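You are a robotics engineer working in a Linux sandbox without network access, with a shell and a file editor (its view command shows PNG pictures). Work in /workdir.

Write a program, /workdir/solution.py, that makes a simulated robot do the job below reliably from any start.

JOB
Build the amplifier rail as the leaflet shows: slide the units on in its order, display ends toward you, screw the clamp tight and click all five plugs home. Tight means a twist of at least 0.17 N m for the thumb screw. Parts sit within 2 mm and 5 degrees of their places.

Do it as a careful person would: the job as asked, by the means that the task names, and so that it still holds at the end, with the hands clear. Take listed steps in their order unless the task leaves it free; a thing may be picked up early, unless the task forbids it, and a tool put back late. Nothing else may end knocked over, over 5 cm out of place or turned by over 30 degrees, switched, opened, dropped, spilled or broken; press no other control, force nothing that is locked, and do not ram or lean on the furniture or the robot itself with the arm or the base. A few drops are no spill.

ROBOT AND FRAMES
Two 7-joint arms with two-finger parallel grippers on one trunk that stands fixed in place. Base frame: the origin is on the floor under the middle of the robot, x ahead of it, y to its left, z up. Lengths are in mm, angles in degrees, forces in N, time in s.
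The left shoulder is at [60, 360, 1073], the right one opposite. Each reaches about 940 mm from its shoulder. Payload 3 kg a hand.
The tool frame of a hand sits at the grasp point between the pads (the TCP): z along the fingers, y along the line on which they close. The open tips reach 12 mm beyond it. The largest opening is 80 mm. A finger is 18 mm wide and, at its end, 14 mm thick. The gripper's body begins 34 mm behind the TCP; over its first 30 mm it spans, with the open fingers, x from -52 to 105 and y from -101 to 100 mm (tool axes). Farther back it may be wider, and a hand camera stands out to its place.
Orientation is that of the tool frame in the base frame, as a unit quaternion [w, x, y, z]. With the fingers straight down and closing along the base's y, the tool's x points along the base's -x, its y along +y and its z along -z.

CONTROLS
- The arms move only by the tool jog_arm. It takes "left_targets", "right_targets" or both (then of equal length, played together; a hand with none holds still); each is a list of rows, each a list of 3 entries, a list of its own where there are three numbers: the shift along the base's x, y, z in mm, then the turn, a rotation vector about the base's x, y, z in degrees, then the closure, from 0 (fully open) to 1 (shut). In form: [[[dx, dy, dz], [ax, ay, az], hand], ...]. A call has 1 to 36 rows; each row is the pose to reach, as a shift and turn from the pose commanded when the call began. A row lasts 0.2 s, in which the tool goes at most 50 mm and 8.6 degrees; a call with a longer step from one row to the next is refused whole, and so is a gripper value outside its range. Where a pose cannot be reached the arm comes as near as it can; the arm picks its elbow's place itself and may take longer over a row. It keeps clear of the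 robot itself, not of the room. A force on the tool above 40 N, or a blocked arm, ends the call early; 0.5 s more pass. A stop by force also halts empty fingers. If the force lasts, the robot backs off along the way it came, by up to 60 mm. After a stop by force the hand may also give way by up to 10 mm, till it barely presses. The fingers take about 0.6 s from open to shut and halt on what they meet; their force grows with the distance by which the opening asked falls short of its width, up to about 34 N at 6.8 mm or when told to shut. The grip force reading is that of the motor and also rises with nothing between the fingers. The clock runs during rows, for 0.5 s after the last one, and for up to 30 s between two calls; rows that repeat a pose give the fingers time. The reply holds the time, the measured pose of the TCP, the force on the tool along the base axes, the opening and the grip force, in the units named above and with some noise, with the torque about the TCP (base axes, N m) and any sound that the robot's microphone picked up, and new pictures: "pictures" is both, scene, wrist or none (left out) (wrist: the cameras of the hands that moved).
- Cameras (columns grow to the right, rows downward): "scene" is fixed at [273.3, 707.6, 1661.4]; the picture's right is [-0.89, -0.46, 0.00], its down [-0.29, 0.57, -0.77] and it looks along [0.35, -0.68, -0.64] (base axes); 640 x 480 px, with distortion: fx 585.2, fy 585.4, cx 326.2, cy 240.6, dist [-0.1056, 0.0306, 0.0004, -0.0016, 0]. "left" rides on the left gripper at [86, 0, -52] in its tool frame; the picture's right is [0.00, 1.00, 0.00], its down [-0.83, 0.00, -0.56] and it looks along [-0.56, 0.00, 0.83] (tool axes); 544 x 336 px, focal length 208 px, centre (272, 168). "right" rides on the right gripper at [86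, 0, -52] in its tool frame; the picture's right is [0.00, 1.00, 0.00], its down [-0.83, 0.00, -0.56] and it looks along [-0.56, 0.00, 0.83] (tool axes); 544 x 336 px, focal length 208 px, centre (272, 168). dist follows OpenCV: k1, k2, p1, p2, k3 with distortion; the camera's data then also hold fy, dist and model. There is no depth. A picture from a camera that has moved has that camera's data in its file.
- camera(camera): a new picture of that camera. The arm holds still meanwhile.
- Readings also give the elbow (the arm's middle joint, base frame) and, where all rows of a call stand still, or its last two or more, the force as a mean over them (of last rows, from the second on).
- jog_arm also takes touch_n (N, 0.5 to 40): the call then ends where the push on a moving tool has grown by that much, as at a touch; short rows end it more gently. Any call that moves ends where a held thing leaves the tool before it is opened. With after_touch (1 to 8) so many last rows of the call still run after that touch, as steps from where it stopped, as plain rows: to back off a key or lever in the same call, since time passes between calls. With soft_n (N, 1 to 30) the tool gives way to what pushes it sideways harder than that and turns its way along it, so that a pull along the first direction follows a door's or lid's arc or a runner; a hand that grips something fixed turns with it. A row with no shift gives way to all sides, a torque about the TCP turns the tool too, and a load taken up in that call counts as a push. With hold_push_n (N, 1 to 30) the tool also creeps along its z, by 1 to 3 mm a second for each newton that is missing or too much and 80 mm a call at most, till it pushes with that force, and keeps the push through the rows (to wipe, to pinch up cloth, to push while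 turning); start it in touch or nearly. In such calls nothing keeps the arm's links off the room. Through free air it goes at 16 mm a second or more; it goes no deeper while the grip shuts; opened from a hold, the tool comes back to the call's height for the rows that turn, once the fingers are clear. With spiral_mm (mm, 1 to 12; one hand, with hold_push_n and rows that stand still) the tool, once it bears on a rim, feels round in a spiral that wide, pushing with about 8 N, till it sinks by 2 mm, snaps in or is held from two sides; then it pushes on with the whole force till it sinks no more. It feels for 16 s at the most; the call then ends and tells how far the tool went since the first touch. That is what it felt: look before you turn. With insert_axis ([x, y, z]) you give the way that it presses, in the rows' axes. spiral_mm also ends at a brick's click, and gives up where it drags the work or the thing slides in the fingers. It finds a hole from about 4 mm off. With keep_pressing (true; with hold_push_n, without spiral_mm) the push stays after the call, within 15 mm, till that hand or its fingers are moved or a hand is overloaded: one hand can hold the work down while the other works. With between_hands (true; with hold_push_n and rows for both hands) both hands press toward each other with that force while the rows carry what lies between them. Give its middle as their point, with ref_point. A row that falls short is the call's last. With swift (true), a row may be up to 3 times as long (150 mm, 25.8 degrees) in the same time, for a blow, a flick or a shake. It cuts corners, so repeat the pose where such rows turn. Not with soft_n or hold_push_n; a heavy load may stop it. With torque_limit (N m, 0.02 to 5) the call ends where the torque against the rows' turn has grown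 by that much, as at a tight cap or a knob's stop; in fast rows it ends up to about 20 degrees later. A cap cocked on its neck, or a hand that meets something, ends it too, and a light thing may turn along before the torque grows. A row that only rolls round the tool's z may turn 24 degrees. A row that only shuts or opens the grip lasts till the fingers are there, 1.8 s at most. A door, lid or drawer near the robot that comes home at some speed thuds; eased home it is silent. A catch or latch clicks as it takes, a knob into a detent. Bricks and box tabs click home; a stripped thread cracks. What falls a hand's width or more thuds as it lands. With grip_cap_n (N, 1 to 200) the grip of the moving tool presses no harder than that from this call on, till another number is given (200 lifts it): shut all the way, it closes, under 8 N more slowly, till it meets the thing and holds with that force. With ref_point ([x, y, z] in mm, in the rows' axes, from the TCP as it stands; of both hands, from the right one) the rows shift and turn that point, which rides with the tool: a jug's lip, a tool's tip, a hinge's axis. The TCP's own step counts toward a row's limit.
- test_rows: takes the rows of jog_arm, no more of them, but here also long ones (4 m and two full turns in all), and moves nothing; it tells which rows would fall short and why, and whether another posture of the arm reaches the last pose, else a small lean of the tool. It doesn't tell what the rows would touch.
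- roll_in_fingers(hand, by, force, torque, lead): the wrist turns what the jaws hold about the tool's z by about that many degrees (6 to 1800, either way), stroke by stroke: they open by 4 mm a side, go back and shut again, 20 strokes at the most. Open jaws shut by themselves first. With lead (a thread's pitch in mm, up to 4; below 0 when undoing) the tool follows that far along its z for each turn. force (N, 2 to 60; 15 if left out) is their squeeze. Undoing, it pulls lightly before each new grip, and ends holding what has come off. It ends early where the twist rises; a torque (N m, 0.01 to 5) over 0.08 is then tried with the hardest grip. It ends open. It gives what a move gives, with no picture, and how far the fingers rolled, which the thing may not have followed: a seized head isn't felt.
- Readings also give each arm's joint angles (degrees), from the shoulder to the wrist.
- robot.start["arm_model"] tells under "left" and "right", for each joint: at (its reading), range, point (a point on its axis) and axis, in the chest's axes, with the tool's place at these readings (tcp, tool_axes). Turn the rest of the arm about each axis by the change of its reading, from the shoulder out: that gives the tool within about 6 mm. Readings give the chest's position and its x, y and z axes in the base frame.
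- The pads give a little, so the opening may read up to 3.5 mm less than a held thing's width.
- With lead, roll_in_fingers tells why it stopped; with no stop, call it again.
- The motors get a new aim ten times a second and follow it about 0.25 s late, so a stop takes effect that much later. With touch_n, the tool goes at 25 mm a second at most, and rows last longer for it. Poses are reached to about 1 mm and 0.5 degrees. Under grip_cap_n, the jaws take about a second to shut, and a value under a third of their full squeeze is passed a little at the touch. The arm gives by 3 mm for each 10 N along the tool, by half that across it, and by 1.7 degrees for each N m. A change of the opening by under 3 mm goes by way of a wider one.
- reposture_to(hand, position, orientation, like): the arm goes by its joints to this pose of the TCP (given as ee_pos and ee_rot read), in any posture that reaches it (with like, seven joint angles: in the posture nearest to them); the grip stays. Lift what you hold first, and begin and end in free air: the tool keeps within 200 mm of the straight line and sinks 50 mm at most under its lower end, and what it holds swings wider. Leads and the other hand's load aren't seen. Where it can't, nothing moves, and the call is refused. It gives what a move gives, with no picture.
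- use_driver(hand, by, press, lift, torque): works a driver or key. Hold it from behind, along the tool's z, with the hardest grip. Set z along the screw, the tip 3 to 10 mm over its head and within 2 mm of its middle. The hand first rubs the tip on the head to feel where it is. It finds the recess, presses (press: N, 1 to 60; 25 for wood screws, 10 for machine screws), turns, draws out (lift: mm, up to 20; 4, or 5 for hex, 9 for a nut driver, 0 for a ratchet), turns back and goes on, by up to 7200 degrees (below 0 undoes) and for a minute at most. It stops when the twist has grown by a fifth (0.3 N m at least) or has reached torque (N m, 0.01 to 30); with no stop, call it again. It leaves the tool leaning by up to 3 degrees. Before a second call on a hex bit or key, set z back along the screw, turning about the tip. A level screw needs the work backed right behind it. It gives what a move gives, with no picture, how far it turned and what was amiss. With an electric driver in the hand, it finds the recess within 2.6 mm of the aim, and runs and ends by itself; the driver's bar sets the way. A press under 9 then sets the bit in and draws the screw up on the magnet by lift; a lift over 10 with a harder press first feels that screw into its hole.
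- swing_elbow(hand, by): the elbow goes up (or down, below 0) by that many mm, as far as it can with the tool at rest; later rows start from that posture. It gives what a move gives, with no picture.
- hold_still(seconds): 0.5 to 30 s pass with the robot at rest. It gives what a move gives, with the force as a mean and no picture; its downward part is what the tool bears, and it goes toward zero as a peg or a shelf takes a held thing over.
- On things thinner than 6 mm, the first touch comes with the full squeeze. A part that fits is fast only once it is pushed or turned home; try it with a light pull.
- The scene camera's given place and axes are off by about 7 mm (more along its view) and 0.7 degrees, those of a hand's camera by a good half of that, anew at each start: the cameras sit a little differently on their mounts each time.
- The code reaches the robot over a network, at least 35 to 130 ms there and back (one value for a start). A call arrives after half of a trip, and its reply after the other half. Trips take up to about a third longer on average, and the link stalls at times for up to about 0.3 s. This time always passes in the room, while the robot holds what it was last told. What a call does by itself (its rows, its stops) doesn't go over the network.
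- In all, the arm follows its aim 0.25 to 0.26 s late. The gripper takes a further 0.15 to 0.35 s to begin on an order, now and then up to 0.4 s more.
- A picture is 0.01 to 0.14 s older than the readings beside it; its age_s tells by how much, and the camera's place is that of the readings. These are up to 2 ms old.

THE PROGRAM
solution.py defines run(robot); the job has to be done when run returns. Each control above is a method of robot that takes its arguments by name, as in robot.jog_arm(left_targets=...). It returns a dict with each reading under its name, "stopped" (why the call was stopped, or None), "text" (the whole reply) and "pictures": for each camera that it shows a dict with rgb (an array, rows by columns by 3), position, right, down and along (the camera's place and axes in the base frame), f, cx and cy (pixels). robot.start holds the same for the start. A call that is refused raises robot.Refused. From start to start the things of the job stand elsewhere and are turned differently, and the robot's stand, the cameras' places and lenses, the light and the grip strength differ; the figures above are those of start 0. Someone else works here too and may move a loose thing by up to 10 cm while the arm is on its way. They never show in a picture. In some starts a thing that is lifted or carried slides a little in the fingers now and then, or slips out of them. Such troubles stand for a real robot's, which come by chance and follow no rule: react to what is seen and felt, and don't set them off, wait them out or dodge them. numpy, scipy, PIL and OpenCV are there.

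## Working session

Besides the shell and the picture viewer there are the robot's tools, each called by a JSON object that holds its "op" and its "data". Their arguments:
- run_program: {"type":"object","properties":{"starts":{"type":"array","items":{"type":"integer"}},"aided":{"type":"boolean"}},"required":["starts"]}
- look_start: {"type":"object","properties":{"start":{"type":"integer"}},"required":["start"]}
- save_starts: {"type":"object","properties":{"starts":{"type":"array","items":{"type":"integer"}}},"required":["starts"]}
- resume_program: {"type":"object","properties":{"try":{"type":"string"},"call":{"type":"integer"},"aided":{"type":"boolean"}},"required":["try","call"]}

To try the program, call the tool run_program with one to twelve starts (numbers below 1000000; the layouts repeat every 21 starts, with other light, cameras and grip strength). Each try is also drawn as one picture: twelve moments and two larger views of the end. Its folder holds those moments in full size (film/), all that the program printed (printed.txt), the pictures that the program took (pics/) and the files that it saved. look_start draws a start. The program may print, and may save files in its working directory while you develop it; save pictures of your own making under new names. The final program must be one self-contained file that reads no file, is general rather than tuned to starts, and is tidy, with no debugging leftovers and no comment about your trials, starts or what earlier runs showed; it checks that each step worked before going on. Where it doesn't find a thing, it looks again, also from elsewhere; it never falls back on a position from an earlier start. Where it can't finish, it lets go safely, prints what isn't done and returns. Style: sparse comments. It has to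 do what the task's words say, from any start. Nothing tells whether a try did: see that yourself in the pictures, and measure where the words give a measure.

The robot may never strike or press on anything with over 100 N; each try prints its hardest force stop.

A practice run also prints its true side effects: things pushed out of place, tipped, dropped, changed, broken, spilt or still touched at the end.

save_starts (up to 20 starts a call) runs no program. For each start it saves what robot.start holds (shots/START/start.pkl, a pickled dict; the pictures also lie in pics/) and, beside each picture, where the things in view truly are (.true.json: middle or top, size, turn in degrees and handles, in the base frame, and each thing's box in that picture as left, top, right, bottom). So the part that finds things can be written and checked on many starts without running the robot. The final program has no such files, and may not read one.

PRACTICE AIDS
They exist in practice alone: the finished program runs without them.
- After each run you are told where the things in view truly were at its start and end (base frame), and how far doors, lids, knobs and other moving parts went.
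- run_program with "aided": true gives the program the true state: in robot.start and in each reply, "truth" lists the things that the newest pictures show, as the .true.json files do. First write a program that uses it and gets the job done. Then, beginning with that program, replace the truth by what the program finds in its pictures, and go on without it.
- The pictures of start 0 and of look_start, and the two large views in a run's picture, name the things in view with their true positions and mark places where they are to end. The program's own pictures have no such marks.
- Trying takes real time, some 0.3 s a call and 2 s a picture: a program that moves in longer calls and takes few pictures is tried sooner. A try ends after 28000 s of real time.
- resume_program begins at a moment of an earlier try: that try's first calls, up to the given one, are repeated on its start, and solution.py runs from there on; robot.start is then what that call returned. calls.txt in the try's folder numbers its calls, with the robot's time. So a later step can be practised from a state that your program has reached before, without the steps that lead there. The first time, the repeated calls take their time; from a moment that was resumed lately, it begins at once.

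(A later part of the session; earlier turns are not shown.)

```bash
cd /workdir; cat src/e_arm.py src/f_plan.py
```

```text
# ---------------------------------------------------------------- arms

class Trouble(Exception):
    """A step did not go as planned; the part, if one is given, has to be looked for again."""

    def __init__(self, text, part=None):
        super().__init__(text)
        self.part = part


def pointing(yaw, lean=(0, 0, 0)):
    return turn(lean, 1) @ turn(Z, yaw) @ DOWN


def pad_axes(R):
    """Level along the pads, across them, and up along them."""
    level = unit(np.cross(R[:, 1], Z))
    return np.array([level, R[:, 1], np.cross(level, R[:, 1])]).T


def raised(tool, mm):
    return tool.moved(mm * pad_axes(tool.R)[:, 2])


class Arm:
    def __init__(self, robot, side):
        self.robot, self.side, self.sign = robot, side, 1 if side == "left" else -1
        self.model, self.chest = robot.start["arm_model"][side], np.array(robot.start["chest position"])
        self.shoulder, self.axes = self.chest + self.model["point"][0], unit(np.array(self.model["axis"]))
        self.mount, self.closure = np.zeros(6), 0.0
        self.load = self.hold = None
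        self.take(robot.start)
        self.aim = self.pose
        self.lens = self.pose.inv() * camera_pose(robot.start["pictures"][side])
        self.home = Pose([350, 500, 1000] if side == "left" else [600, -350, 940], DOWN)

    def take(self, reply):
        read = {key[len(self.side) + 1:]: value for key, value in reply.items() if key.startswith(self.side)}
        self.pose = Pose(read["ee_pos"], Rotation.from_quat(np.roll(read["ee_rot"], -1)).as_matrix())
        self.force, self.opening = np.array(read["contact_force"]), read["grip_width"]
        self.joints, self.elbow = np.array(read["joint angles"]), np.array(read["elbow"])
        self.text = reply["text"]
        return reply.get("stopped")

    def neutral(self, point):
        """The hand's yaw there with the last joint in the middle of its range."""
        return heading(point - self.shoulder) - 45 * self.sign

    def stance(self, pose):
        """The fingers' lean, and their yaw counted within the last joint's range."""
        down = pose.R[:, 2]
        lean = unit(np.cross(-Z, down) + 1e-12) * angle(-Z, down)
        middle = self.neutral(pose.p)
        off = (heading(turn(lean, -1) @ -pose.R[:, 0]) - middle + 180) % 360 - 180
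        return lean, middle + off, off

    def wrist(self, pose):
        return pose(88 * unit(pose.local(self.shoulder) * [1, 1, 0]) - 207 * Z)

    def stretch(self, pose):
        return np.linalg.norm(self.wrist(pose) - self.shoulder)

    def reaches(self, pose):
        return pose.R[2, 2] < -0.5 and 250 < self.stretch(pose) < 712 and abs(self.stance(pose)[2]) < 158

    def chain(self, joints):
        """The tool's pose, the joints' places and how the tool follows each joint."""
        link, places, axes = Pose(self.chest), [], []
        turns = turn(self.axes * (joints - self.model["at"])[:, None], 1)
        for point, axis, R in zip(np.array(self.model["point"]), self.axes, turns):
            places.append(link(point))
            axes.append(link.R @ axis)
            link = link * Pose(point - R @ point, R)
        tool = link * Pose(self.model["tcp"], np.transpose(self.model["tool_axes"]))
        return tool, np.array(places), np.hstack([np.radians(np.cross(axes, tool.p - places)), axes]).T

    def follow(self, joints, pose):
        """The joints after a short step to the pose: the arm takes the smallest change."""
        for _ in range(2):
            tool, _, J = self.chain(joints)
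            joints = joints + J.T @ np.linalg.solve(J @ J.T + 0.003 * np.eye(6), np.r_[pose.p - tool.p, rotvec(pose.R @ tool.R.T)])
        return joints

    def predictable(self, before, joints):
        """Tells whether a step keeps off the joints' limits and off postures in which the elbow may swing out."""
        low, high = np.transpose(self.model["range"])
        lined_up = joints[1] < 22 and abs(joints[2]) > 45
        return ((low + 3 < joints) & (joints < high - 3)).all() and np.abs(joints - before).max() < 30 and not lined_up

    def swivel(self, joints, degrees):
        """The joints with the elbow swung in toward the trunk and the tool where it was."""
        tool = self.chain(joints)[0]
        for _ in range(abs(degrees) // 5):
            idle = np.linalg.svd(self.chain(joints)[2])[2][-1]
            joints = self.follow(joints + 5 * idle * np.sign(idle[2] * self.sign * degrees), tool)
        return joints

    def links(self, joints):
        """The elbow and the forearm as balls."""
        elbow, wrist = self.chain(joints)[1][3:5]
        return [(Thing("arm", DOT, Pose(elbow + k * (wrist - elbow))), 125 if k == 0 else 68) for k in (0, 0.25, 0.5, 0.75, 1)]

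    def pieces(self, pose, opening):
        """The pieces of the hand, each with the room that it needs."""
        hand = [(Thing("hand", HAND, pose), 2), (Thing("hand", CAMERA, pose * CAMERA_PLACE), 2)]
        wrist = [(Thing("arm", DOT, Pose(p)), 62) for p in (pose(-160 * Z), pose(-220 * Z), self.wrist(pose))]
        return [(finger, 0) for finger in fingers(pose, opening)] + hand + wrist

    def steps(self, poses, mm=45.0, degrees=8.0, start=None):
        out = [start or self.aim]
        for goal in poses:
            a = out[-1]
            (lean0, yaw0, _), (lean1, yaw1, _) = self.stance(a), self.stance(goal)
            swing = np.hypot(np.linalg.norm(lean1 - lean0), yaw1 - yaw0) * 1.05
            count = int(max(1, np.ceil(np.linalg.norm(goal.p - a.p) / mm), np.ceil(swing / degrees)))
            for k in np.arange(1, count + 1) / count:
                R = pointing(yaw0 + k * (yaw1 - yaw0), lean0 + k * (lean1 - lean0))
                out.append(Pose(a.p + k * (goal.p - a.p), R))
        return out[1:]

    def rows(self, poses):
        rows = [[(p.p - self.aim.p).tolist(), rotvec(p.R @ self.aim.R.T).tolist(), self.closure] for p in poses]
        return {f"{self.side}_targets": rows}

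    def move(self, *poses, mm=45.0, degrees=8.0, rest=0, **options):
        """Goes through the poses; tells why it was stopped, if it was."""
        steps = self.steps(poses, mm, degrees)
        steps += steps[-1:] * rest
        while steps:
            count = 1 + sum(1 for _ in itertools.takewhile(lambda p: p.apart(self.aim)[1] < 160, steps[1:36]))
            stopped = self.take(self.robot.jog_arm(**self.rows(steps[:count]), **options))
            self.aim, steps = steps[count - 1], steps[count:]
            if stopped or "hold_push_n" in options or max(self.pose.apart(self.aim)) > 10:
                self.aim = self.pose
                return stopped or "the arm fell short"
        return None

    def go(self, *poses, **options):
        stopped = self.move(*poses, **options)
        if stopped:
            raise Trouble(stopped)

    def true(self, pose):
        """The aim that leads to the pose if the arm stays as far off its aim as it is now."""
        return Pose(pose.p + self.aim.p - self.pose.p, pose.R @ self.pose.R.T @ self.aim.R)

    def settle(self, pose):
        self.go(self.true(pose), mm=5, rest=1, touch_n=6)
        for _ in range(2):
            if self.pose.apart(pose)[0] > 0.4:
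                self.go(self.true(pose), rest=1)

    def grip(self, opening):
        self.closure = float(np.clip(1 - opening / 80, 0, 1))
        self.move(self.aim, rest=2)

    def holding(self):
        return bool(self.load) and self.closure == 1 and -4.5 < self.opening - self.hold.width < 1.5

    def load_pose(self):
        return self.pose * self.hold.pose.inv()

    def tuck(self, degrees):
        like = self.swivel(self.joints, degrees).tolist()
        turned = np.roll(Rotation.from_matrix(self.aim.R).as_quat(), 1).tolist()
        self.take(self.robot.reposture_to(hand=self.side, position=self.aim.p.tolist(), orientation=turned, like=like))
        self.aim = self.pose

    def roll(self, degrees, torque, lead):
        """Turns a screw's head in strokes; tells whether it reached the torque."""
        self.take(self.robot.roll_in_fingers(hand=self.side, by=float(degrees), force=60, torque=torque, lead=lead))
        self.aim, self.closure = self.pose, 1 - self.opening / 80
        return "rose to the torque" in self.text

    def look(self):
        picture = self.robot.camera(camera=self.side)["pictures"][self.side]
        self.pose = camera_pose(picture) * self.lens.inv()
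        return View(picture, self.mount, self.pose, self.opening)


# ---------------------------------------------------------------- room and grips

EXTRA_ROOM = {"leaflet": 8, "walls": 12}
MARGINS = (3, 1.5, 0.5)
PAD = grid(np.linspace(-8, 8, 9), [0], np.linspace(-5.5, 11, 9))
HULL = np.vstack([FINGER_TIP.corners * [1, 0, 1], HAND.corners, CAMERA_PLACE(CAMERA.corners)])


def in_the_way(pieces, things, margin):
    """The first of the things that leaves one of the pieces too little room."""
    middles = np.array([piece.middle for piece, _ in pieces])
    radii, rooms = np.array([(piece.shape.radius, room + margin) for piece, room in pieces]).T
    for thing in things:
        needs = rooms + EXTRA_ROOM.get(thing.name, 0)
        for i in np.flatnonzero(thing.shape.depth(thing.pose.local(middles)) - radii < needs):
            if gap(pieces[i][0], thing, needs[i] + 1) < needs[i]:
                return thing
    return None


def fits(arm, tool, opening, things, margin):
    """Tells whether the hand can come down and stand there, with that margin to its sides."""
    stages = [(3, margin), (0, min(margin, 0.5))] + [(12, 0.5), (25, 0.5)] * int(abs(tool.R[2, 1]) > 0.05)
    return arm.reaches(tool) and not any(
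        in_the_way(arm.pieces(raised(tool, mm), opening), things, room) for mm, room in stages)


def headroom(R, pedestal=0.0):
    """How high over a level surface the tool has to stay when it is turned like this."""
    return (np.where(np.arange(len(HULL)) < 8, 1.3, 4.0 - pedestal) - HULL @ R[2]).max()


class Grip:
    """The tool's pose in a part's frame and the width between the pads. A twisted grip turns the part as it shuts."""

    def __init__(self, pose, width, twist=0.0):
        self.pose, self.width, self.twist = pose, width, twist

    def tool(self, pose):
        tool = pose * self.pose
        return Pose(tool.p, turn(Z, self.twist) @ tool.R) if self.twist else tool

    def opening(self, margin):
        return min(80.0, self.width + 2 * max(margin, 1) + 3 + abs(self.twist) * (0.5 + 0.7 * abs(self.pose.R[2, 0])))

    def fits(self, arm, pose, things, margin):
        """Tells whether there is room for the open hand, and the pads shut on nothing else."""
        tool, others = self.tool(pose), [thing for thing in things if thing.pose is not pose]
        return (fits(arm, tool, self.opening(margin), things, margin)
                and not in_the_way([(finger, 0) for finger in fingers(tool, self.width - 1)], others, min(margin, 0.5)))


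def blocks(part):
    """The blocks of a part that pads can pinch, with the axes to close along."""
    if part.name == "screw":
        return [(np.array([-3, -12, 44]), np.array([3, 12, 58]), [1]), (np.array([-3, -6, 22]), np.array([3, 6, 42]), [1])]
    return [(part.shape.lo[0], part.shape.hi[0], [0, 1, 2])]


def grips(part):
    """All ways to pinch the part where it lies, the safest first."""
    out, base = [], part.pose(part.shape.points)[:, 2].min()
    for lo, hi, axes in blocks(part):
        middle, half = part.pose((lo + hi) / 2), (hi - lo) / 2
        for axis in axes:
            closing = part.pose.R[:, axis]
            if abs(closing[2]) > 0.65:
                continue
            along = unit(np.cross(closing, Z))
            up = np.cross(along, closing)
            shifts = np.linspace(-1, 1, 9) * (np.abs(along @ part.pose.R) @ half + 7)
            for lean, side in itertools.product((0, -15, 15, -30, 30, -40, 40, -45, 45, -50, 50, -55, 55), (1, -1)):
                down = turn(closing, lean) @ -up
                R = np.array([np.cross(side * closing, down), side * closing, down]).T
                lowest = max(3.0, (base + headroom(R) - middle[2]) / up[2])
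                spots = middle + grid(shifts, lowest + np.array([0, 3, 7, 12])) @ [along, up]
                pads = part.pose.local(spots[:, None] + PAD @ R.T)
                touch = ((pads > lo) & (pads < hi)).all(2)
                for spot, pad, on in zip(spots, pads, touch):
                    if on.sum() >= 10 and not (part.name == "screw" and hi[1] < 12 and abs(lean) > 15):
                        lever = np.linalg.norm(pad[on].mean(0) - (lo + hi) / 2)
                        cost = 25 / on.sum() + lever / 20 + (lean / 45) ** 2
                        out.append((cost, Grip(part.pose.inv() * Pose(spot, R), 2 * half[axis])))
    return [grip for _, grip in sorted(out, key=lambda pair: pair[0]) if clears(grip, part)]


def twisted_grips(part):
    narrow = [grip for grip in grips(part) if grip.width < 20]
    return [Grip(grip.pose, grip.width, twist) for twist in (15, -15, 30, -30, 45, -45, 55, -55) for grip in narrow]


def clears(grip, part):
    """Tells whether the part stays out of the hand's body and, where it is wider than the grip, of the fingers."""
    points = grip.pose.local(part.shape.points)
    between = (np.abs(points[:, 0]) < 11) & (points[:, 2] < 13)
    return points[:, 2].min() > -30 and np.abs(points[between, 1]).max() < grip.width / 2 + 0.5


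def mounting_grips(name):
    """The grips with which a part can be put in its place."""
    if name == "screw":
        ways = [([-3.4, 0, 51.7], lean) for lean in (-34, -28)]
    elif "plug" in name:
        ways = [([x, 0, 23.3 + abs(lean) / 7], lean) for lean in (0, -10, 10) for x in (-5, 5)]
    elif name == "clamp":
        ways = [([x, 0, 17], lean) for lean in (0, -10, 10) for x in (-5, 5)]
    else:
        ways = [([0 if name == "gateway" else 5, 0, 27], lean) for lean in (0, 10)]
    width = SHAPES[name].size[1]
    return [Grip(Pose(spot, turn(Y, lean) @ pointing(yaw)), width) for spot, lean in ways for yaw in (180, 0)]


def askew(name, R):
    """How far a part is turned out of the rest from which it gets mounted."""
    return angle(R[2], rests(name)[0][2])


class Place:
    """Where a part belongs in the rail's frame, and the straight way by which it gets there."""

    def __init__(self, name, x, base):
        self.name, self.base = name, base
        if name in SLIDERS:
            self.home, self.out, self.length = np.array([x, 0, SEAT]), X, SET_ON - x
        elif name == "screw":
            self.home, self.out, self.length = np.array([x, 0, 12.6]), Z, 22.4
        else:
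            self.home, self.out, self.length = np.array([x, SOCKET, SEAT + 36 - TONGUE]), Z, TONGUE
        self.yaws = range(0, 360, 30) if name == "screw" else (0, 180) if "plug" in name or name == "clamp" else (0,)
        self.released = 6.4 if name == "screw" else 0

    def pose(self, out=0.0, yaw=0.0):
        return Pose(self.home + out * self.out, turn(Z, yaw))

    def __str__(self):
        return f"{self.name} in the {self.base}" if self.base != "rail" else f"{self.name} on the rail"


SEAT, SET_ON, BOARD_TOP = FLANGE - SLOT, 146.0, 26.0
PLACES = ([Place(name, x, "rail") for name, x in SLIDERS.items()] + [Place("screw", BOSS, "clamp")]
          + [Place("white plug", x, name) for name, x in reversed(SLIDERS.items()) if "amplifier" in name]
          + [Place("green plug", SLIDERS["gateway"], "gateway")])
```

```bash
cd /workdir; cat src/g_bench.py src/h_handle.py
```

```text
# ---------------------------------------------------------------- the bench

# Where each hand looks from, in the rail's frame: x, y and yaw.
TOUR = {
    "right": [(120, 10, 240), (340, -40, 230), (300, -140, 70), (420, -70, 100), (440, 70, 90), (300, 50, 30), (60, -120, 60)],
    "left": [(-30, -130, 70), (-120, -20, -10), (-200, -60, -80), (-230, 40, 70), (-200, -130, 100), (-70, -90, 140)],
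}


class Bench:
    """What is known about the things on the bench, and the moves that find out more."""

    def __init__(self, robot):
        self.robot, self.left, self.right = robot, Arm(robot, "left"), Arm(robot, "right")
        self.rail, self.room, self.fittings, self.mounted, self.loose = None, [], [], [], []
        self.chance = np.random.default_rng(0)

    @property
    def things(self):
        return self.fittings + self.mounted + self.loose

    def beside(self, part):
        return [thing for thing in self.things if thing is not part]

    def around(self, part=None):
        return self.beside(part) + self.room

    def missing(self):
        known = self.mounted + self.loose + [arm.load for arm in (self.left, self.right) if arm.load]
        return list((Counter(PARTS) - Counter(thing.name for thing in known)).elements())

    # moving

    def swing_for(self, arm, way):
        """How far the elbow has to be swung in for the arm to pass along the way; None if nothing helps."""
        tall = [thing for thing in self.around() if thing.name in ("leaflet", "walls")]
        steps = arm.steps(way[1:], 40, 10, way[0])
        for pose in steps:
            load = [(arm.load.at(pose * arm.hold.pose.inv()), 0)] if arm.load else []
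            if arm.stretch(pose) > 716 or in_the_way(arm.pieces(pose, arm.opening) + load, tall, -3):
                return None
        first = arm.joints
        for pose in arm.steps(way[:1]):
            first = arm.follow(first, pose)
        for swing in (0, 35, -35, 70, -70, 105, -105):
            joints = arm.swivel(first, swing)
            for pose in steps:
                before, joints = joints, arm.follow(joints, pose)
                if not arm.predictable(before, joints) or in_the_way(arm.links(joints), tall + self.room[:1], 0):
                    break
            else:
                return swing
        return None

    def route(self, arm, goal, onward=()):
        """A way up over everything, across and down that keeps off the leaflet and the walls, and its swing."""
        tops = [thing.pose(thing.shape.corners)[:, 2].max() for thing in self.things if thing.name != "leaflet"]
        hull = np.vstack([HULL, arm.hold.pose.local(arm.load.shape.corners)]) if arm.load else HULL
        hang = max(-(hull @ pose.R[2]).min() for pose in arm.steps([goal], 1000, 15) + [arm.aim])
        height = max(tops + [TABLE + (85 if self.missing() else 45)]) + 12 + hang
        up, over = (Pose([*pose.p[:2], max(height, pose.p[2])], pose.R) for pose in (arm.aim, goal))
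        ways = [[up, over, goal]]
        for lo, hi in (((-150, -150, 130), (400, 20, 300)), ((0, -150, 130), (300, -60, 300))) if self.rail else ():
            inner = [Pose(self.rail.pose(np.clip(self.rail.pose.local(end.p), lo, hi)), end.R) for end in (up, over)]
            ways.append([up, *inner, over, goal])
        for way in ways:
            swing = self.swing_for(arm, way + list(onward))
            if swing is not None:
                return way, swing
        return None

    def travel(self, arm, goal, short=0.0, onward=(), opening=None):
        """Goes to the goal, or stays that much above it."""
        other = self.left if arm is self.right else self.right
        if goal is not arm.home and other.aim.apart(other.home)[0] > 40:
            self.travel(other, other.home)
        way, swing = self.route(arm, goal, onward) or ([], 0)
        if not way:
            raise Trouble("no free way for the arm")
        if swing or opening:
            arm.go(way[0].moved(20 * Z * bool(swing)))
            arm.closure = 1 - opening / 80 if opening else arm.closure
        for _ in range(abs(swing) // 35):
            arm.tuck(35 * np.sign(swing))
        goal = goal.moved(short * Z)
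        over = way[-2].moved(max(0, goal.p[2] - way[-2].p[2]) * Z)
        slow = min(over.p[2] - goal.p[2], 50) if goal.p[2] < TABLE + 140 else 0
        arm.go(*way[bool(swing):-2], over, goal.moved(slow * Z), mm=30 if arm.load else 45, rest=1)
        if slow:
            arm.go(goal, mm=5, rest=1, touch_n=8)

    # looking

    def look(self, arm):
        view = arm.look()
        bare = grid(np.arange(-310, 590, 8), np.arange(-210, 200, 8), [0.2])
        bare = self.rail.pose(bare) if self.rail else grid(np.arange(560, 850, 8), np.arange(-500, 200, 8), [TABLE])
        bare = bare[view.shows(bare)]
        bare = bare[view.shows(bare, self.things)]
        if len(bare) < 20:
            raise Trouble("the bench is not in view")
        paint(view, view.project(bare))
        if self.rail:
            ground = self.rail.pose.local(view.ground())
            view.on_bench = ((ground > BENCH.lo + 6) & (ground < BENCH.hi - 6))[..., :2].all(2)
        return view

    def look_from(self, arm, pose, jitter=0.0):
        pose = Pose(pose.p + self.chance.uniform(-jitter, jitter, 3), turn(Z, self.chance.uniform(-jitter, jitter)) @ pose.R)
        while arm.stretch(pose) > 700:
            pose = pose.moved(10 * unit((arm.shoulder - pose.p) * [1, 1, 0]))
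        if not self.route(arm, pose):
            return []
        self.travel(arm, pose, opening=80)
        return [self.look(arm)]

    def tour(self, arm, jitter=0.0):
        poses = [self.rail.pose * Pose([x, y, 160], pointing(yaw)) for x, y, yaw in TOUR[arm.side]]
        return [view for pose in poses for view in self.look_from(arm, pose, jitter)]

    def views_of(self, target, count=3, height=150):
        """Pictures of a spot from different sides."""
        arm = self.right if self.rail.pose.local(target)[0] > -110 else self.left
        options, yaws, views = [], [], []
        for yaw in np.arange(0, 360, 30) + self.chance.uniform(0, 30):
            for back in range(0, 300, 25):
                inward = unit((arm.shoulder - target) * [1, 1, 0] + 400 * arm.sign * -Y)
                pose = Pose(np.r_[target[:2], TABLE + height] + back * inward, pointing(yaw))
                x, y, z = (pose * arm.lens).local(target)
                if abs(x) < 0.9 * z and -0.55 * z < y < 0.4 * z and fits(arm, pose, 80, self.around(), 10):
                    options.append((back, arm.stance(pose)[1], pose))
                    break

        def drawback(option):
            back, yaw, _ = option
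            return back + sum(max(0, 80 - abs(yaw - used)) * 3 for used in yaws) + 0.2 * abs(yaw - arm.stance(arm.aim)[1])

        while options and len(views) < count:
            _, yaw, pose = options.pop(np.argmin([drawback(option) for option in options]))
            views += self.look_from(arm, pose)
            yaws.append(yaw)
        return views

    # finding

    def find_rail(self, jitter):
        self.rail, self.right.mount[:] = None, 0
        self.travel(self.left, self.left.home)
        poses = [Pose([x, y, TABLE + 165], pointing(yaw)) for x, y, yaw in ((600, -220, 0), (690, -70, -70), (690, -180, 80))]
        views = [view for pose in poses for view in self.look_from(self.right, pose, jitter)]
        for spot in spots_for("rail", views, ((560, 950), (-500, 200)), [])[:5]:
            rail = search_at("rail", spot, views, [])
            if rail and calibrate(rail, views) > CLEAR:
                self.rail, self.fittings, self.right.home = rail, [rail], rail.pose * Pose([350, -90, 190], pointing(90))
                self.room = [Thing("bench", BENCH, rail.pose), Thing("walls", WALLS, rail.pose)]
                return views
            self.right.mount[:] = 0
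        raise Trouble("the rail was not found")

    def survey(self, jitter):
        views, more = self.find_rail(jitter) + self.tour(self.right, jitter), self.tour(self.left, jitter)
        with_rail = [view for view in more if view.inside(view.project(self.rail.middle))]
        if len(with_rail) < 2 or calibrate(self.rail.at(self.rail.pose), with_rail) < PLAUSIBLE:
            raise Trouble("the left camera does not show the rail")
        views += more
        self.fittings.append(find_leaflet(self.rail, views))
        board = find("board", views, self.area(), self.fittings)
        if not board or self.fittings[-1].support < 0.25:
            raise Trouble("the leaflet or the plug board was not found")
        self.fittings.append(board)
        self.take_stock(views, self.area())
        if self.missing():
            self.look_all_over(15)

    def area(self, middle=None, radius=150):
        corners = self.rail.pose(BENCH.corners)
        lo, hi = corners.min(0) + 10, corners.max(0) - 10
        if middle is not None:
            lo, hi = np.maximum(lo, middle - radius), np.minimum(hi, middle + radius)
        return np.c_[lo, hi][:2]

    def take_stock(self, views, area):
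        """Forgets the loose parts that the pictures do not bear out, and looks for the missing ones."""
        doubted = []
        for part in self.loose[:]:
            others = self.beside(part)
            near = best_views(part.middle, views, others)
            if len(near) > 1 and (np.abs(part.middle[:2] - area.mean(1)) < np.ptp(area, axis=1) / 2).all():
                again = part.at(part.pose)
                fit([again], near, others, (3, 2, 1.5))
                if rate(again, near) < 0.9:
                    self.loose.remove(part)
                    doubted += [again] * int(again.quality > 0.6)
        for name in self.missing():
            found = [part for part in doubted if part.name == name and possible(part, self.things)]
            found += filter(None, [find(name, views, area, self.things)])
            if found:
                self.loose.append(max(found, key=lambda part: part.quality))

    def look_all_over(self, jitter):
        self.take_stock(self.tour(self.right, jitter) + self.tour(self.left, jitter), self.area())

    def look_for(self, name):
        for jitter in (10, 25):
            if name in self.missing():
                self.look_all_over(jitter)


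# ---------------------------------------------------------------- handling loose parts

class Handler(Bench):
    """Plans how to take parts, and moves them to where they can be taken for mounting."""

    def __init__(self, robot):
        super().__init__(robot)
        self.todo = list(PLACES)

    @property
    def lane(self):
        return Thing("lane", LANE, self.rail.pose)

    def seat(self, place, out=0.0, yaw=0.0):
        return self.rail.pose * place.pose(out, yaw)

    def assembly(self, places):
        return [Thing(place.name, SHAPES[place.name], self.seat(place)) for place in places]

    # planning

    @functools.cache
    def ways_in(self, place):
        """The grips and yaws that leave the right hand room all along the way into the place."""
        arm, things = self.right, self.fittings + self.room + self.assembly(PLACES[:PLACES.index(place)])
        for margin in (2.5, 1):
            ways = []
            for grip in mounting_grips(place.name):
                yaws = [yaw for yaw in place.yaws if all(
                    grip.fits(arm, self.seat(place, out, yaw), things, margin) for out in (place.released, place.length))]
                if yaws:
                    ways.append((grip, min(yaws, key=lambda yaw: abs(arm.stance(self.seat(place, 0, yaw) * grip.pose)[2]))))
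            if ways:
                return sorted(ways, key=lambda way: abs(arm.stance(self.seat(place, 0, way[1]) * way[0].pose)[2]) > 100)
        return []

    def mounting(self, part, things, margin):
        """The grips and yaws with which the part can go from where it lies into its place."""
        place = next(place for place in self.todo if place.name == part.name)
        return ((grip, yaw) for grip, yaw in self.ways_in(place) if grip.fits(self.right, part.pose, things, margin)
                and self.route(self.right, grip.tool(part.pose))
                and self.route(self.right, grip.tool(self.seat(place, place.length, yaw))))

    def holds(self, part, ways, rest, pedestal, things, margin):
        """The arms and grips that can take the part and set it down in that rest."""
        tried = set()
        for grip in ways:
            R = rest @ grip.pose.R
            height = drop(part.shape, rest) + rest[2] @ (grip.pose.p - part.shape.middle)
            if R[2, 2] > -0.55 or abs(R[2, 1]) > 0.35 or height < headroom(R, pedestal - margin) - 0.01:
                continue
            for arm in (self.right, self.left):
                kind = (arm, grip.twist, *np.round(R.ravel(), 1))
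                if kind not in tried and grip.fits(arm, part.pose, things + [part] * bool(grip.twist), margin):
                    tried.add(kind)
                    if self.route(arm, grip.tool(part.pose)):
                        yield arm, grip

    def spots(self, part, pedestal):
        """Where a part can be set down: on the plug board, or at the roomiest spots of the bench."""
        if pedestal:
            return self.fittings[-1].pose([[x, 0, pedestal] for x in (0, -30, 30)])
        points, out = self.rail.pose(grid(np.arange(-240, 451, 15), np.arange(-150, 150, 15), [0])), []
        things = [thing for thing in self.around(part) + [self.lane] if thing.name != "bench"]
        room = np.min([thing.shape.depth(thing.pose.local(points + 12 * Z)) for thing in things], 0)
        far = np.maximum(np.linalg.norm((points - self.right.shoulder)[:, :2], axis=1) - 720, 0)
        for i in np.argsort(0.04 * np.linalg.norm(points - part.middle, axis=1) + 0.3 * far - np.minimum(room, 80)):
            if len(out) < 16 and all(np.linalg.norm(points[i] - spot) > 50 for spot in out):
                out.append(points[i])
        return out

    def landings(self, arm, part, grip, rest, spots, margin):
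        """The part as it would lie where the hand can set it down in that rest."""
        things, grip = self.around(part), Grip(grip.pose, grip.width)
        for spot in spots:
            near = [thing for thing in things + [self.lane] if thing.shape.depth(thing.pose.local([spot]))[0] > 0.5]
            turns = [turn(Z, yaw) @ rest for yaw in range(0, 360, 20)]
            poses = [Pose(spot + drop(part.shape, R) * Z - R @ part.shape.middle, R) for R in turns]
            for pose in sorted(poses, key=lambda pose: abs(arm.stance(pose * grip.pose)[2])):
                moved = Thing(part.name, part.shape, pose)
                if grip.fits(arm, pose, things, margin) and not in_the_way([(moved, 12)], near, 0):
                    yield moved

    def plan_shift(self, part, margin, ways):
        """An arm, a grip and a new pose from which the part is ready for mounting, or nearer to being so."""
        things, now = self.around(part), askew(part.name, part.pose.R)
        ranked = sorted(rests(part.name), key=lambda rest: askew(part.name, rest))
        spots = {pedestal: self.spots(part, pedestal) for pedestal in ((0,) if part.name == "screw" else (0, BOARD_TOP))}
        later = things + [self.lane]

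        def ready(moved):
            return any(self.mounting(moved, later, MARGINS[0]))

        def turnable(moved):
            better, ways = [rest for rest in ranked if askew(part.name, rest) < now - 30], grips(moved)
            return not better or any(any(self.holds(moved, ways, rest, max(spots), things, MARGINS[0])) for rest in better)

        for low, high, good in ((-1, 1, ready), (-1, now - 30, bool), (now - 30, now + 30, turnable)):
            for rest, pedestal in itertools.product(ranked, spots):
                if not low < askew(part.name, rest) < high or pedestal and askew(part.name, rest) > now - 30:
                    continue
                for arm, grip in itertools.islice(self.holds(part, ways, rest, pedestal, things, margin), 8):
                    for moved in itertools.islice(self.landings(arm, part, grip, rest, spots[pedestal], margin), 60):
                        if good(moved) and self.route(arm, moved.pose * grip.pose):
                            return arm, grip, moved.pose
        return None

    # taking and setting down

    def hover(self, arm, part, grip, margin):
        """Opens the hand over the part and looks whether it still lies there."""
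        tool = grip.tool(part.pose)
        self.travel(arm, raised(tool, 45), onward=[tool], opening=grip.opening(margin))
        view = self.look(arm)
        seen = Thing(part.name, part.shape, part.pose, FLAT if part.slack is FLAT else slack([2, 2, 0.6], 2))
        fit([seen], [view], self.beside(part), (4, 3, 2, 2, 1.5, 1.5))
        if rate(seen, [view]) > 0.6 and seen.pose.apart(part.pose)[0] < 5:
            part.pose = seen.pose
        elif not part.trusted:
            raise Trouble(f"the {part.name} is not where it was", part)
        part.trusted = False
        return seen, view

    def grasp(self, arm, part, grip):
        tool = grip.tool(part.pose)
        arm.go(raised(tool, 28), mm=5, rest=1, touch_n=6)
        arm.settle(raised(tool, 24))
        if arm.move(arm.true(tool), mm=3, rest=1, touch_n=4) and arm.pose.apart(tool)[0] > 2:
            arm.move(raised(arm.aim, 30), mm=5)
            raise Trouble(f"the fingers met something by the {part.name}", part)
        arm.grip(0)
        arm.load, arm.hold = part, Grip(grip.pose * Pose(tool.local(arm.pose.p) * [1, 0, 1]), grip.width)
        self.loose.remove(part)
        if not arm.holding():
            raise Trouble(f"the {part.name} is not between the fingers")

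    def pick(self, arm, part, grip, margin):
        seen, view = self.hover(arm, part, grip, margin)
        twin = best_twin(seen.at(seen.pose), [view], self.beside(part))
        if twin.quality > max(seen.quality + 0.06, PLAUSIBLE) and part.slack is FLAT and not part.reversed:
            part.pose, part.reversed = twin.pose, True
            raise Trouble(f"the {part.name} lies the other way round")
        self.grasp(arm, part, grip)
        arm.go(arm.aim.moved(15 * Z), mm=4, touch_n=10)

    def check_hold(self, arm):
        """Finds how the part sits in the fingers now; it is likelier to have sunk than to have gone sideways."""
        view, part = arm.look(), arm.load
        pose, axes = arm.load_pose(), pad_axes(arm.pose.R)
        sunk, shifted = (Thing(part.name, part.shape, pose, slack([mm, 1, 3], [0.5, 5, 0.5], axes, arm.pose.p - pose.p))
                         for mm in (0.1, 3))
        for guess in (sunk, shifted):
            fit([guess], [view], self.things, (6, 4, 3, 2, 2, 1.5))
        best = shifted if shifted.support > sunk.support + 0.12 else sunk
        if not arm.holding() or best.support < 0.25:
            raise Trouble(f"the {part.name} does not sit right in the fingers")
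        part.pose, part.support, arm.hold.pose = best.pose, best.support, best.pose.inv() * arm.pose
        return view

    def let_go(self, arm):
        part, part.pose = arm.load, arm.load_pose()
        arm.grip(arm.hold.opening(MARGINS[1]))
        arm.load = None
        arm.move(raised(arm.aim, 45), mm=8, rest=1)
        return part

    def put_down(self, arm, pose):
        self.travel(arm, pose * arm.hold.pose, 14)
        self.check_hold(arm)
        if not arm.hold.fits(arm, pose, self.around(), -1.5):
            raise Trouble(f"the {arm.load.name} has turned in the fingers")
        self.lower(arm, pose)

    def lower(self, arm, pose):
        arm.settle((pose * arm.hold.pose).moved(6 * Z))
        arm.move(arm.aim.moved(-12 * Z), mm=1, touch_n=2)
        part = self.let_go(arm)
        self.loose.append(Thing(part.name, part.shape, Pose([*part.pose.p[:2], pose.p[2]], pose.R)))

    def put_away(self, arm):
        """Sets the held part down at a free spot, as upright as the grip allows."""
        part, grip = arm.load, arm.hold
        for rest in sorted(rests(part.name), key=lambda rest: askew(part.name, rest)):
            if (rest @ grip.pose.R)[2, 2] < -0.5:
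                for height in (0, 4, 10):
                    spots = [spot + height * Z for spot in self.spots(part, 0)]
                    for moved in self.landings(arm, part, grip, rest, spots, MARGINS[-1]):
                        if self.route(arm, moved.pose * grip.pose):
                            self.travel(arm, moved.pose * grip.pose, 14)
                            return self.lower(arm, moved.pose.moved(-height * Z))
        raise Trouble(f"there is no room to put the {part.name} down")

    def shift(self, part, margins=MARGINS, ways=grips):
        for margin in margins:
            plan = self.plan_shift(part, margin, ways(part))
            if plan:
                arm, grip, pose = plan
                self.pick(arm, part, grip, margin)
                self.put_down(arm, pose)
                return True
        return False

    def clear_lane(self):
        """Moves away the parts that would be in the way of the assembly or hemmed in by it."""
        due, built = self.todo[0], self.assembly(self.todo)
        for _ in range(2):
            for part in sorted(self.loose, key=lambda part: gap(part, self.lane, 70)):
                room, things = gap(part, self.lane, 70), self.around(part)
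                if part.name == due.name and part is self.candidates(due)[0]:
                    continue
                small = due.name in SLIDERS and part.name not in SLIDERS
                if room < 3 or small and room < 70 and not any(self.mounting(part, things + built, MARGINS[0])):
                    self.shift(part, MARGINS if room < 3 else MARGINS[:2])

    def candidates(self, place):
        return sorted((part for part in self.loose if part.name == place.name), key=lambda part: gap(part, self.lane, 500))

    def fetch(self, place):
        """Gets a part for the place into the right hand, and tells with which yaw it is to go in."""
        for _ in range(7):
            if not self.candidates(place):
                self.look_for(place.name)
            if not self.candidates(place):
                raise Trouble(f"no {place.name} was found")
            self.clear_lane()
            part = self.candidates(place)[0]
            for margin in MARGINS:
                for grip, yaw in self.mounting(part, self.around(part), margin):
                    self.pick(self.right, part, grip, margin)
                    return yaw
                if self.shift(part, [margin]):
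                    break
            else:
                near = sorted((other for other in self.loose if other is not part), key=lambda other: gap(other, part, 100))
                if not (self.shift(part, MARGINS[1:], twisted_grips) or any(self.shift(other) for other in near if gap(other, part, 100) < 100)):
                    raise Trouble(f"the {part.name} cannot be gripped where it lies", part)
        raise Trouble(f"the {place.name} could not be made ready")
```

```bash
cd /workdir; cat src/i_job.py; cat dev/hook.py dev/kin.py
```

```text
# ---------------------------------------------------------------- the job

class Job(Handler):
    def __init__(self, robot):
        super().__init__(robot)
        self.started = None

    def offset(self, place, pose):
        return self.rail.pose.local(pose.p) - place.home

    def height(self, place):
        return self.offset(place, self.right.load_pose())[2]

    def align(self, views):
        """Fits the rail anew, with all that is on it, as the hand sees it from here."""
        held = [self.right.load] if self.right.load else []
        rail = Thing("rail", self.rail.shape, self.rail.pose, slack([1, 1, 0.01], [0.01, 0.01, 0.15]))
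        fit([rail], views, self.beside(self.rail) + held, (3, 2, 1.5, 1.5))
        if rail.support > 0.2:
            self.rail.pose = rail.pose
            self.mounted = self.assembly(PLACES[:len(self.mounted)])

    def seen_in(self, place, views):
        """The place's part, fitted where the pictures show it best along its way in."""
        shape = SHAPES[place.name]
        poses = [self.seat(place, out) for out in np.arange(0, place.length + 0.5)]
        scores = looks(shape).score(np.array([p.R for p in poses]), np.array([p(shape.middle) for p in poses]), views, 1)
        part = Thing(place.name, shape, poses[scores.argmax()], slack(0.5 + 3 * place.out, 1.5, self.rail.pose.R))
        fit([part], views, self.fittings + self.mounted, (3, 2, 1.5, 1.5))
        rate(part, views)
        return part

    def confirm(self, place, out=0.0, tolerance=2.0):
        """Looks whether the part that was just let go is where it should be."""
        views = [self.look(self.right)]
        self.align(views)
        part = self.seen_in(place, views)
        if part.quality < 0.6 or np.linalg.norm(self.offset(place, part.pose) - out * place.out) > tolerance:
            raise Trouble(f"the {place} is not in its place", part)
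        return part

    def take(self, place):
        """Gets the part into the right hand, over its place or where it already is on its way in."""
        arm, part, self.started = self.right, self.started, None
        if part:
            grip = next(grip for grip, yaw in self.ways_in(place) if yaw == 0)
            self.hover(arm, part, grip, MARGINS[-1])
            self.grasp(arm, part, grip)
            return 0, False
        yaw = self.fetch(place)
        mouth = self.seat(place, place.length, yaw)
        self.travel(arm, mouth * arm.hold.pose, 14, onward=[self.seat(place, place.released, yaw) * arm.hold.pose])
        self.align([self.check_hold(arm)])
        return yaw, True

    # units and clamp

    def set_on(self, place, yaw):
        arm = self.right
        for aside in (0, 0, 0.8, -0.8):
            mouth = self.seat(place, place.length, yaw).moved(aside * self.rail.pose.R[:, 1])
            arm.settle(mouth.moved(9 * Z) * arm.hold.pose)
            arm.move(arm.aim.moved(-13 * Z), mm=1, touch_n=2)
            if self.height(place) < 1.5:
                return arm.go(arm.aim.moved(0.4 * Z))
            arm.go(arm.aim.moved(8 * Z), mm=3)
            self.align([self.check_hold(arm)])
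        raise Trouble(f"the {place.name} does not go onto the rail")

    def slide(self, place):
        arm, along = self.right, self.rail.pose.R[:, 0]
        for lift in (0.8, -1.2, 0.4):
            left = self.offset(place, arm.load_pose())[0]
            if left < 7 or not arm.move(arm.aim.moved((6 - left) * along), mm=4, touch_n=10):
                arm.move(arm.aim.moved(-12 * along), mm=0.5, touch_n=8)
            left = self.offset(place, arm.load_pose())[0]
            if not arm.holding() or self.height(place) > 3.5:
                raise Trouble(f"the {place.name} does not run on the rail")
            if left < 3.5:
                return
            arm.move(arm.aim.moved(4 * along + lift * Z), mm=1, touch_n=10)
        arm.move(arm.aim.moved((place.length - left - 4) * along), mm=4, touch_n=12)
        raise Trouble(f"the {place.name} sticks on the rail")

    def slide_on(self, place):
        yaw, in_the_air = self.take(place)
        if in_the_air:
            self.set_on(place, yaw)
        self.slide(place)
        self.let_go(self.right)
        self.confirm(place)

    # screw and plugs

    def over_hole(self, place, yaw):
        """Holds the part just over its hole, as both are seen in one picture."""
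        arm = self.right
        arm.settle(self.seat(place, place.length + 5, yaw) * arm.hold.pose)
        view = self.check_hold(arm)
        self.align([view])
        base = next(thing for thing in self.mounted if thing.name == place.base)
        seen = Thing(base.name, base.shape, base.pose, slack([0.4, 0.7, 0.1], [0.1, 0.1, 0.4], base.pose.R))
        fit([seen], [view], self.beside(base) + [arm.load], (2, 1.5, 1.5))
        mouth = self.seat(place, place.length + 2, yaw)
        arm.settle(Pose([*seen.pose(place.home[1] * Y)[:2], mouth.p[2]], mouth.R) * arm.hold.pose)

    def lower_to(self, place, height, mm, force):
        self.right.move(self.right.aim.moved((height - self.height(place)) * Z), mm=mm, touch_n=force)

    def feel_in(self, force):
        self.right.move(self.right.aim, rest=2, hold_push_n=force, spiral_mm=3.5, insert_axis=[0, 0, -1])

    def resists(self):
        """Tells whether the held part stays put under a light pull."""
        arm, start = self.right, self.right.pose
        arm.move(start.moved(1.5 * Z), mm=0.5, rest=3)
        fast = arm.force[2] < -2.5
        arm.move(start)
        return fast

    def plug_in(self, place):
        arm, (yaw, in_the_air) = self.right, self.take(place)
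        for attempt in range(3):
            if in_the_air or attempt:
                self.over_hole(place, yaw)
                self.lower_to(place, 3, 0.7, 5)
            if self.height(place) > place.length - 1.2:
                self.feel_in(18)
            else:
                self.lower_to(place, -7, 0.7, 20)
            if "snap" in arm.text or "click" in arm.text or self.height(place) < 2 and self.resists():
                arm.go(arm.pose)
                self.let_go(arm)
                self.confirm(place)
                return
            arm.go(arm.pose.moved(8 * Z), mm=2, touch_n=8)
        raise Trouble(f"the {place} does not click home")

    def stand_screw(self, place):
        arm, (yaw, _) = self.right, self.take(place)
        for attempt in range(3):
            self.over_hole(place, yaw)
            if attempt:
                self.feel_in(6)
            self.lower_to(place, 3, 1, 3)
            if self.height(place) < place.length - 8:
                self.let_go(arm)
                return
            arm.go(arm.aim.moved(8 * Z), mm=2, touch_n=8)
        raise Trouble("the screw does not go into the clamp")

    def screw_tight(self, place):
        arm, started, self.started = self.right, self.started, None
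        if started:
            self.loose.remove(started)
        else:
            self.stand_screw(place)

        def head(out, yaw=45):
            return Pose(self.seat(place, out + 56).p, pointing(arm.neutral(self.rail.middle) + yaw))

        def height():
            return max(0.0, self.offset(place, self.confirm(place, place.released, 8).pose)[2])

        self.started = Thing("screw", SHAPES["screw"], self.seat(place, place.released))
        self.loose.append(self.started)
        self.travel(arm, head(place.released + 35), onward=[head(0), head(0, 55), head(0, -130)], opening=40)
        self.loose.remove(self.started)
        self.started, left, slips = None, height(), 0
        for _ in range(9):
            arm.settle(head(left + 18))
            arm.go(arm.true(head(left)), mm=3, touch_n=5)
            tight = arm.roll(min(360 * left + 200, 1500), 0.28 if slips < 2 else 0.22, 1.0 if left > 0.5 else 0.01)
            arm.go(arm.aim.moved(35 * Z), head(left + 35), rest=1)
            slips, left = slips + (left < 0.5), height()
            if tight and left < 1.5:
                return
        raise Trouble("the screw does not get tight", Thing("screw", SHAPES["screw"], self.seat(place, left)))

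    # the whole

    def recover(self, trouble):
        """Empties the hands and finds out where the part in question is now."""
        lost, place = [trouble.part] if trouble.part else [], self.todo[0]
        for arm in (self.left, self.right):
            start = arm.aim = arm.pose
            if arm.holding():
                if not arm.move(start.moved(25 * Z), mm=2, touch_n=6) and arm.holding():
                    self.put_away(arm)
                    continue
                arm.move(start, mm=2, touch_n=6)
            if arm.load:
                lost.append(self.let_go(arm))
        for part in lost:
            self.loose = [other for other in self.loose if other is not part]
            views = self.views_of(part.middle)
            self.take_stock(views, self.area(part.middle))
            if part.name == place.name and gap(part, self.lane, 40) < 40:
                inside = self.seen_in(place, views)
                rivals = [other for other in self.loose if other.name == part.name and gap(other, inside) < 0]
                if (rivals or part.name in self.missing()) and inside.quality > max([0.75] + [other.quality - 0.15 for other in rivals]):
                    self.loose = [other for other in self.loose if other not in rivals] + [inside]
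                    self.started = inside
            if part.name in self.missing():
                self.look_for(part.name)
            for other in self.loose:
                other.trusted |= other.name == part.name and np.linalg.norm(other.middle - part.middle) < 3

    def insist(self, step, tries):
        trouble = None
        for attempt in range(tries):
            try:
                if trouble and self.fittings[2:]:
                    self.recover(trouble)
                    if attempt % 4 == 0:
                        self.look_all_over(15)
                return step(attempt)
            except Trouble as error:
                print("Trying again:", error)
                trouble = error
        raise trouble

    def build(self):
        self.insist(lambda attempt: self.survey(15 * attempt), 3)
        while self.todo:
            place = self.todo[0]
            step = self.slide_on if place.name in SLIDERS else self.screw_tight if place.name == "screw" else self.plug_in
            self.insist(lambda _: step(place), 12)
            self.mounted += self.assembly([self.todo.pop(0)])

    def leave(self):
        for arm in (self.left, self.right):
            with contextlib.suppress(Trouble):
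                if arm.holding():
                    self.recover(Trouble(""))
            with contextlib.suppress(Trouble):
                if arm.load:
                    self.let_go(arm)
                self.travel(arm, arm.home)


def run(robot):
    job = Job(robot)
    try:
        job.build()
    except (Trouble, robot.Refused) as trouble:
        print("Gave up:", trouble)
    job.leave()
    print("Not done: " + ", ".join(map(str, job.todo)) if job.todo else "The rail is built.")


# ======== development hooks (not part of the final program)
import pickle, time, sys, traceback
np.set_printoptions(suppress=True, linewidth=170, precision=2)
TAG = ['']; COUNT = [0]; CLOCK = [0]; JOB = []; T0 = time.time(); LOGF = open('log.txt', 'w'); DEPTH = [0]
def log(*a):
    print('%6.0f' % CLOCK[0], '  ' * DEPTH[0], *a, file=LOGF, flush=True)
def loc(p):
    return JOB[0].rail.pose.local(p).round(1) if JOB and JOB[0].rail else np.round(p, 1)
def desc(t):
    if isinstance(t, Thing): return '%s@%s yaw%.0f tilt%.0f q%.2f/%.2f' % (t.name, loc(t.middle), heading(t.pose.R[:, 0]), angle(t.pose.R[:, 2], Z), t.score, t.support)
    if isinstance(t, Arm): return t.side
    if isinstance(t, Grip): return 'grip%s z%s w%.0f%s' % (t.pose.p.round(1), t.pose.R[:, 2].round(2), t.width, ' twist%d' % t.twist if t.twist else '')
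    if isinstance(t, Pose): return 'pose%s' % loc(t.p)
    if isinstance(t, View): return 'view'
    if isinstance(t, (list, tuple)): return '[' + ', '.join(desc(x) for x in t[:3]) + ']'
    return str(t)
def _look(self):
    shot = self.robot.camera(camera=self.side); picture = shot["pictures"][self.side]
    self.pose = camera_pose(picture) * self.lens.inv()
    p = {k: picture[k] for k in ('position', 'right', 'down', 'along', 'f', 'cx', 'cy')}
    j = JOB[0]; dump = lambda ts: [(t.name, t.pose.p, t.pose.R) for t in ts]
    p.update(png=cv2.imencode('.png', picture['rgb'])[1], name=TAG[0], hand=self.side, tcp=self.pose.p, R=self.pose.R, truth=shot.get('truth'), opening=self.opening, mount=self.mount.copy(), elbow=self.elbow, joints=self.joints,
             fittings=dump(j.fittings), mounted=dump(j.mounted), loose=dump(j.loose), load=dump([self.load.at(self.load_pose())] if self.load else []))
    with open('shots.pk', 'ab') as f: pickle.dump(p, f)
    if TAG[0] not in ('survey', 'find_rail'): log('pic', COUNT[0])
    COUNT[0] += 1
    return View(picture, self.mount, self.pose, self.opening)
Arm.look = _look
_take = Arm.take
def take(self, reply):
    out = _take(self, reply); CLOCK[0] = reply.get('clock', 0)
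    extra = [l for l in reply['text'].split('\n') if l.startswith(('stopped', 'heard', 'fingers', 'went', 'felt')) or not l.startswith(('left_', 'right_', 'chest', 'clock', 'truth', 'hardest', 'stops so')) and 'joints allow' not in l]
    if JOB and extra: log('>', self.side[0], loc(self.pose.p), 'load', loc(self.load_pose().p) if self.load else '', 'F', self.force, 'w', self.opening, 'elbow', loc(self.elbow)[0], '|', ' '.join(extra)[:260])
    return out
Arm.take = take
def trace(cls, name, after=None):
    f = getattr(cls, name)
    def g(self, *a, **k):
        old, t0 = TAG[0], time.process_time(); TAG[0] = name
        log(name, *[desc(x) for x in a if not (name == 'plan_shift' and isinstance(x, list))]); DEPTH[0] += 1
        try:
            r = f(self, *a, **k)
            if r is not None or after: log('=', desc(r), after(self, *a) if after else '', '%.0fs' % (time.process_time() - t0))
            return r
        except Trouble as e:
            log('!!', e); raise
        finally:
            TAG[0] = old; DEPTH[0] -= 1
    setattr(cls, name, g)
stock = lambda s, *a: '\n' + '\n'.join('           ' + desc(t) for t in s.things[:3] + s.loose) + ' missing %s mounts %s %s' % (s.missing(), s.right.mount, s.left.mount)
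for n in ('slide_on', 'screw_tight', 'plug_in', 'set_on', 'slide', 'hover', 'stand_screw', 'recover', 'plan_shift', 'put_down', 'put_away', 'look_for', 'feel_in', 'resists', 'seen_in', 'survey', 'views_of'): trace(Job, n)
trace(Job, 'take_stock', stock); trace(Arm, 'tuck', lambda s, *a: 'elbow %s' % loc(s.elbow))
trace(Job, 'grasp', lambda s, arm, *a: 'w %.1f F %s' % (arm.opening, arm.force))
trace(Job, 'check_hold', lambda s, arm: '%s %s w %.1f' % (desc(arm.load), desc(arm.hold), arm.opening))
trace(Job, 'align', lambda s, *a: '%s %.2f' % (s.rail.pose.p, heading(s.rail.pose.R[:, 0])))
trace(Job, 'over_hole', lambda s, *a: 'load %s' % loc(s.right.load_pose().p))
_rate = rate
def rate(thing, views):
    q = _rate(thing, views)
    if TAG[0] == 'hover': log('seen', desc(thing))
    return q
_init = Job.__init__
def init(self, robot):
    _init(self, robot); JOB[:] = [self]
Job.__init__ = init
_run = run
def run(robot):
    try: _run(robot)
    except Exception: print(traceback.format_exc()[-1500:]); log(traceback.format_exc())
    print('sim %.0f s, real %.0f s, cpu %.0f s, %d pics' % (CLOCK[0], time.time() - T0, time.process_time(), COUNT[0]))
_move = Arm.move
def move(self, *poses, **k):
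    q = self.joints; far = poses[-1].apart(self.aim)
    if far[0] > 60 or far[1] > 20:
        for p in self.steps(poses): q = self.follow(q, p)
    r = _move(self, *poses, **k)
    if (far[0] > 60 or far[1] > 20) and not r and np.linalg.norm(self.chain(q)[1][3] - self.elbow) > 20: log('ELBOW', self.side, 'predicted', self.chain(q)[1][3].round(), 'is', self.elbow, q.round(), self.joints.round())
    return r
Arm.move = move
"""kinematic stand-in for the robot: arms follow rows by the program's own arm model"""
from dv import *
import copy
class Kin:
    class Refused(Exception): pass
    def __init__(s,n):
        s.start=pickle.load(open(f'/workdir/shots/{n%21}/start.pkl','rb')); s.clock=0; s.trace=[]; s.tucks=0; s.calls=0
        s.arms={k:Arm(s,k) for k in('left','right')}; s.q={k:a.joints.copy() for k,a in s.arms.items()}; s.aim={k:a.pose for k,a in s.arms.items()}; s.w={k:80. for k in s.arms}; s.watch=None
    def reply(s,text='snap rose to the torque'):
        out={'text':text,'stopped':None,'clock':s.clock}
        for k,a in s.arms.items():
            p=s.aim[k]; tool,pl,_=a.chain(s.q[k])
            if tool.apart(p)[0]>8: p=tool
            out.update({k+'_ee_pos':p.p,k+'_ee_rot':np.roll(Rotation.from_matrix(p.R).as_quat(),1),k+'_contact_force':[0,0,0],k+'_grip_width':s.w[k],k+'_joint angles':s.q[k],k+'_elbow':pl[3]})
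        return out
    def jog_arm(s,left_targets=None,right_targets=None,**o):
        k='left' if left_targets else 'right'; rows=left_targets or right_targets; a=s.arms[k]; p0=last=s.aim[k]; s.calls+=1
        assert len(rows)<=36
        for d,r,c in rows:
            p=Pose(p0.p+d,turn(r,1)@p0.R); mm,dg=p.apart(last); assert mm<=50 and dg<=8.6,(mm,dg)
            n=3 if mm>20 or dg>4 else 1
            for f in np.arange(1,n+1)/n: s.q[k]=a.follow(s.q[k],Pose(last.p+f*(p.p-last.p),turn(rotvec(p.R@last.R.T),f)@last.R))
            last=p; s.w[k]=80*(1-c); s.clock+=.2
            if s.watch: s.watch(k,s.q[k],p)
        s.aim[k]=last; s.clock+=.6; return s.reply()
    def reposture_to(s,hand,position,orientation,like):
        s.aim[hand]=Pose(position,Rotation.from_quat(np.roll(orientation,-1)).as_matrix()); s.q[hand]=s.arms[hand].follow(np.array(like),s.aim[hand]); s.tucks+=1; s.clock+=1.5
        if s.watch: s.watch(hand,s.q[hand],s.aim[hand])
        return s.reply()
    def roll_in_fingers(s,hand,**o):
        a=s.arms[hand]; p0=s.aim[hand]
        return s.reply()
def resume(S,i,n):
    s=S[i]; r=Kin(n); j=Job(r); mk=lambda k:[Thing(a,SHAPES[a],Pose(p,R)) for a,p,R in s[k]]
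    j.fittings,j.mounted,j.loose=mk('fittings'),mk('mounted'),mk('loose'); j.rail=j.fittings[0]
    j.room=[Thing("bench", BENCH, j.rail.pose), Thing("walls", WALLS, j.rail.pose)]; j.todo=PLACES[len(j.mounted):]
    j.right.home=j.rail.pose * Pose([350, -90, 190], pointing(90))
    j.left.go(j.left.home)
    h=s['hand']; r.q[h]=s['joints']; r.aim[h]=Pose(s['tcp'],s['R']); r.w[h]=s['opening']; a=getattr(j,h); a.take(r.reply()); a.aim=a.pose; a.closure=1-s['opening']/80
    return j,r
```

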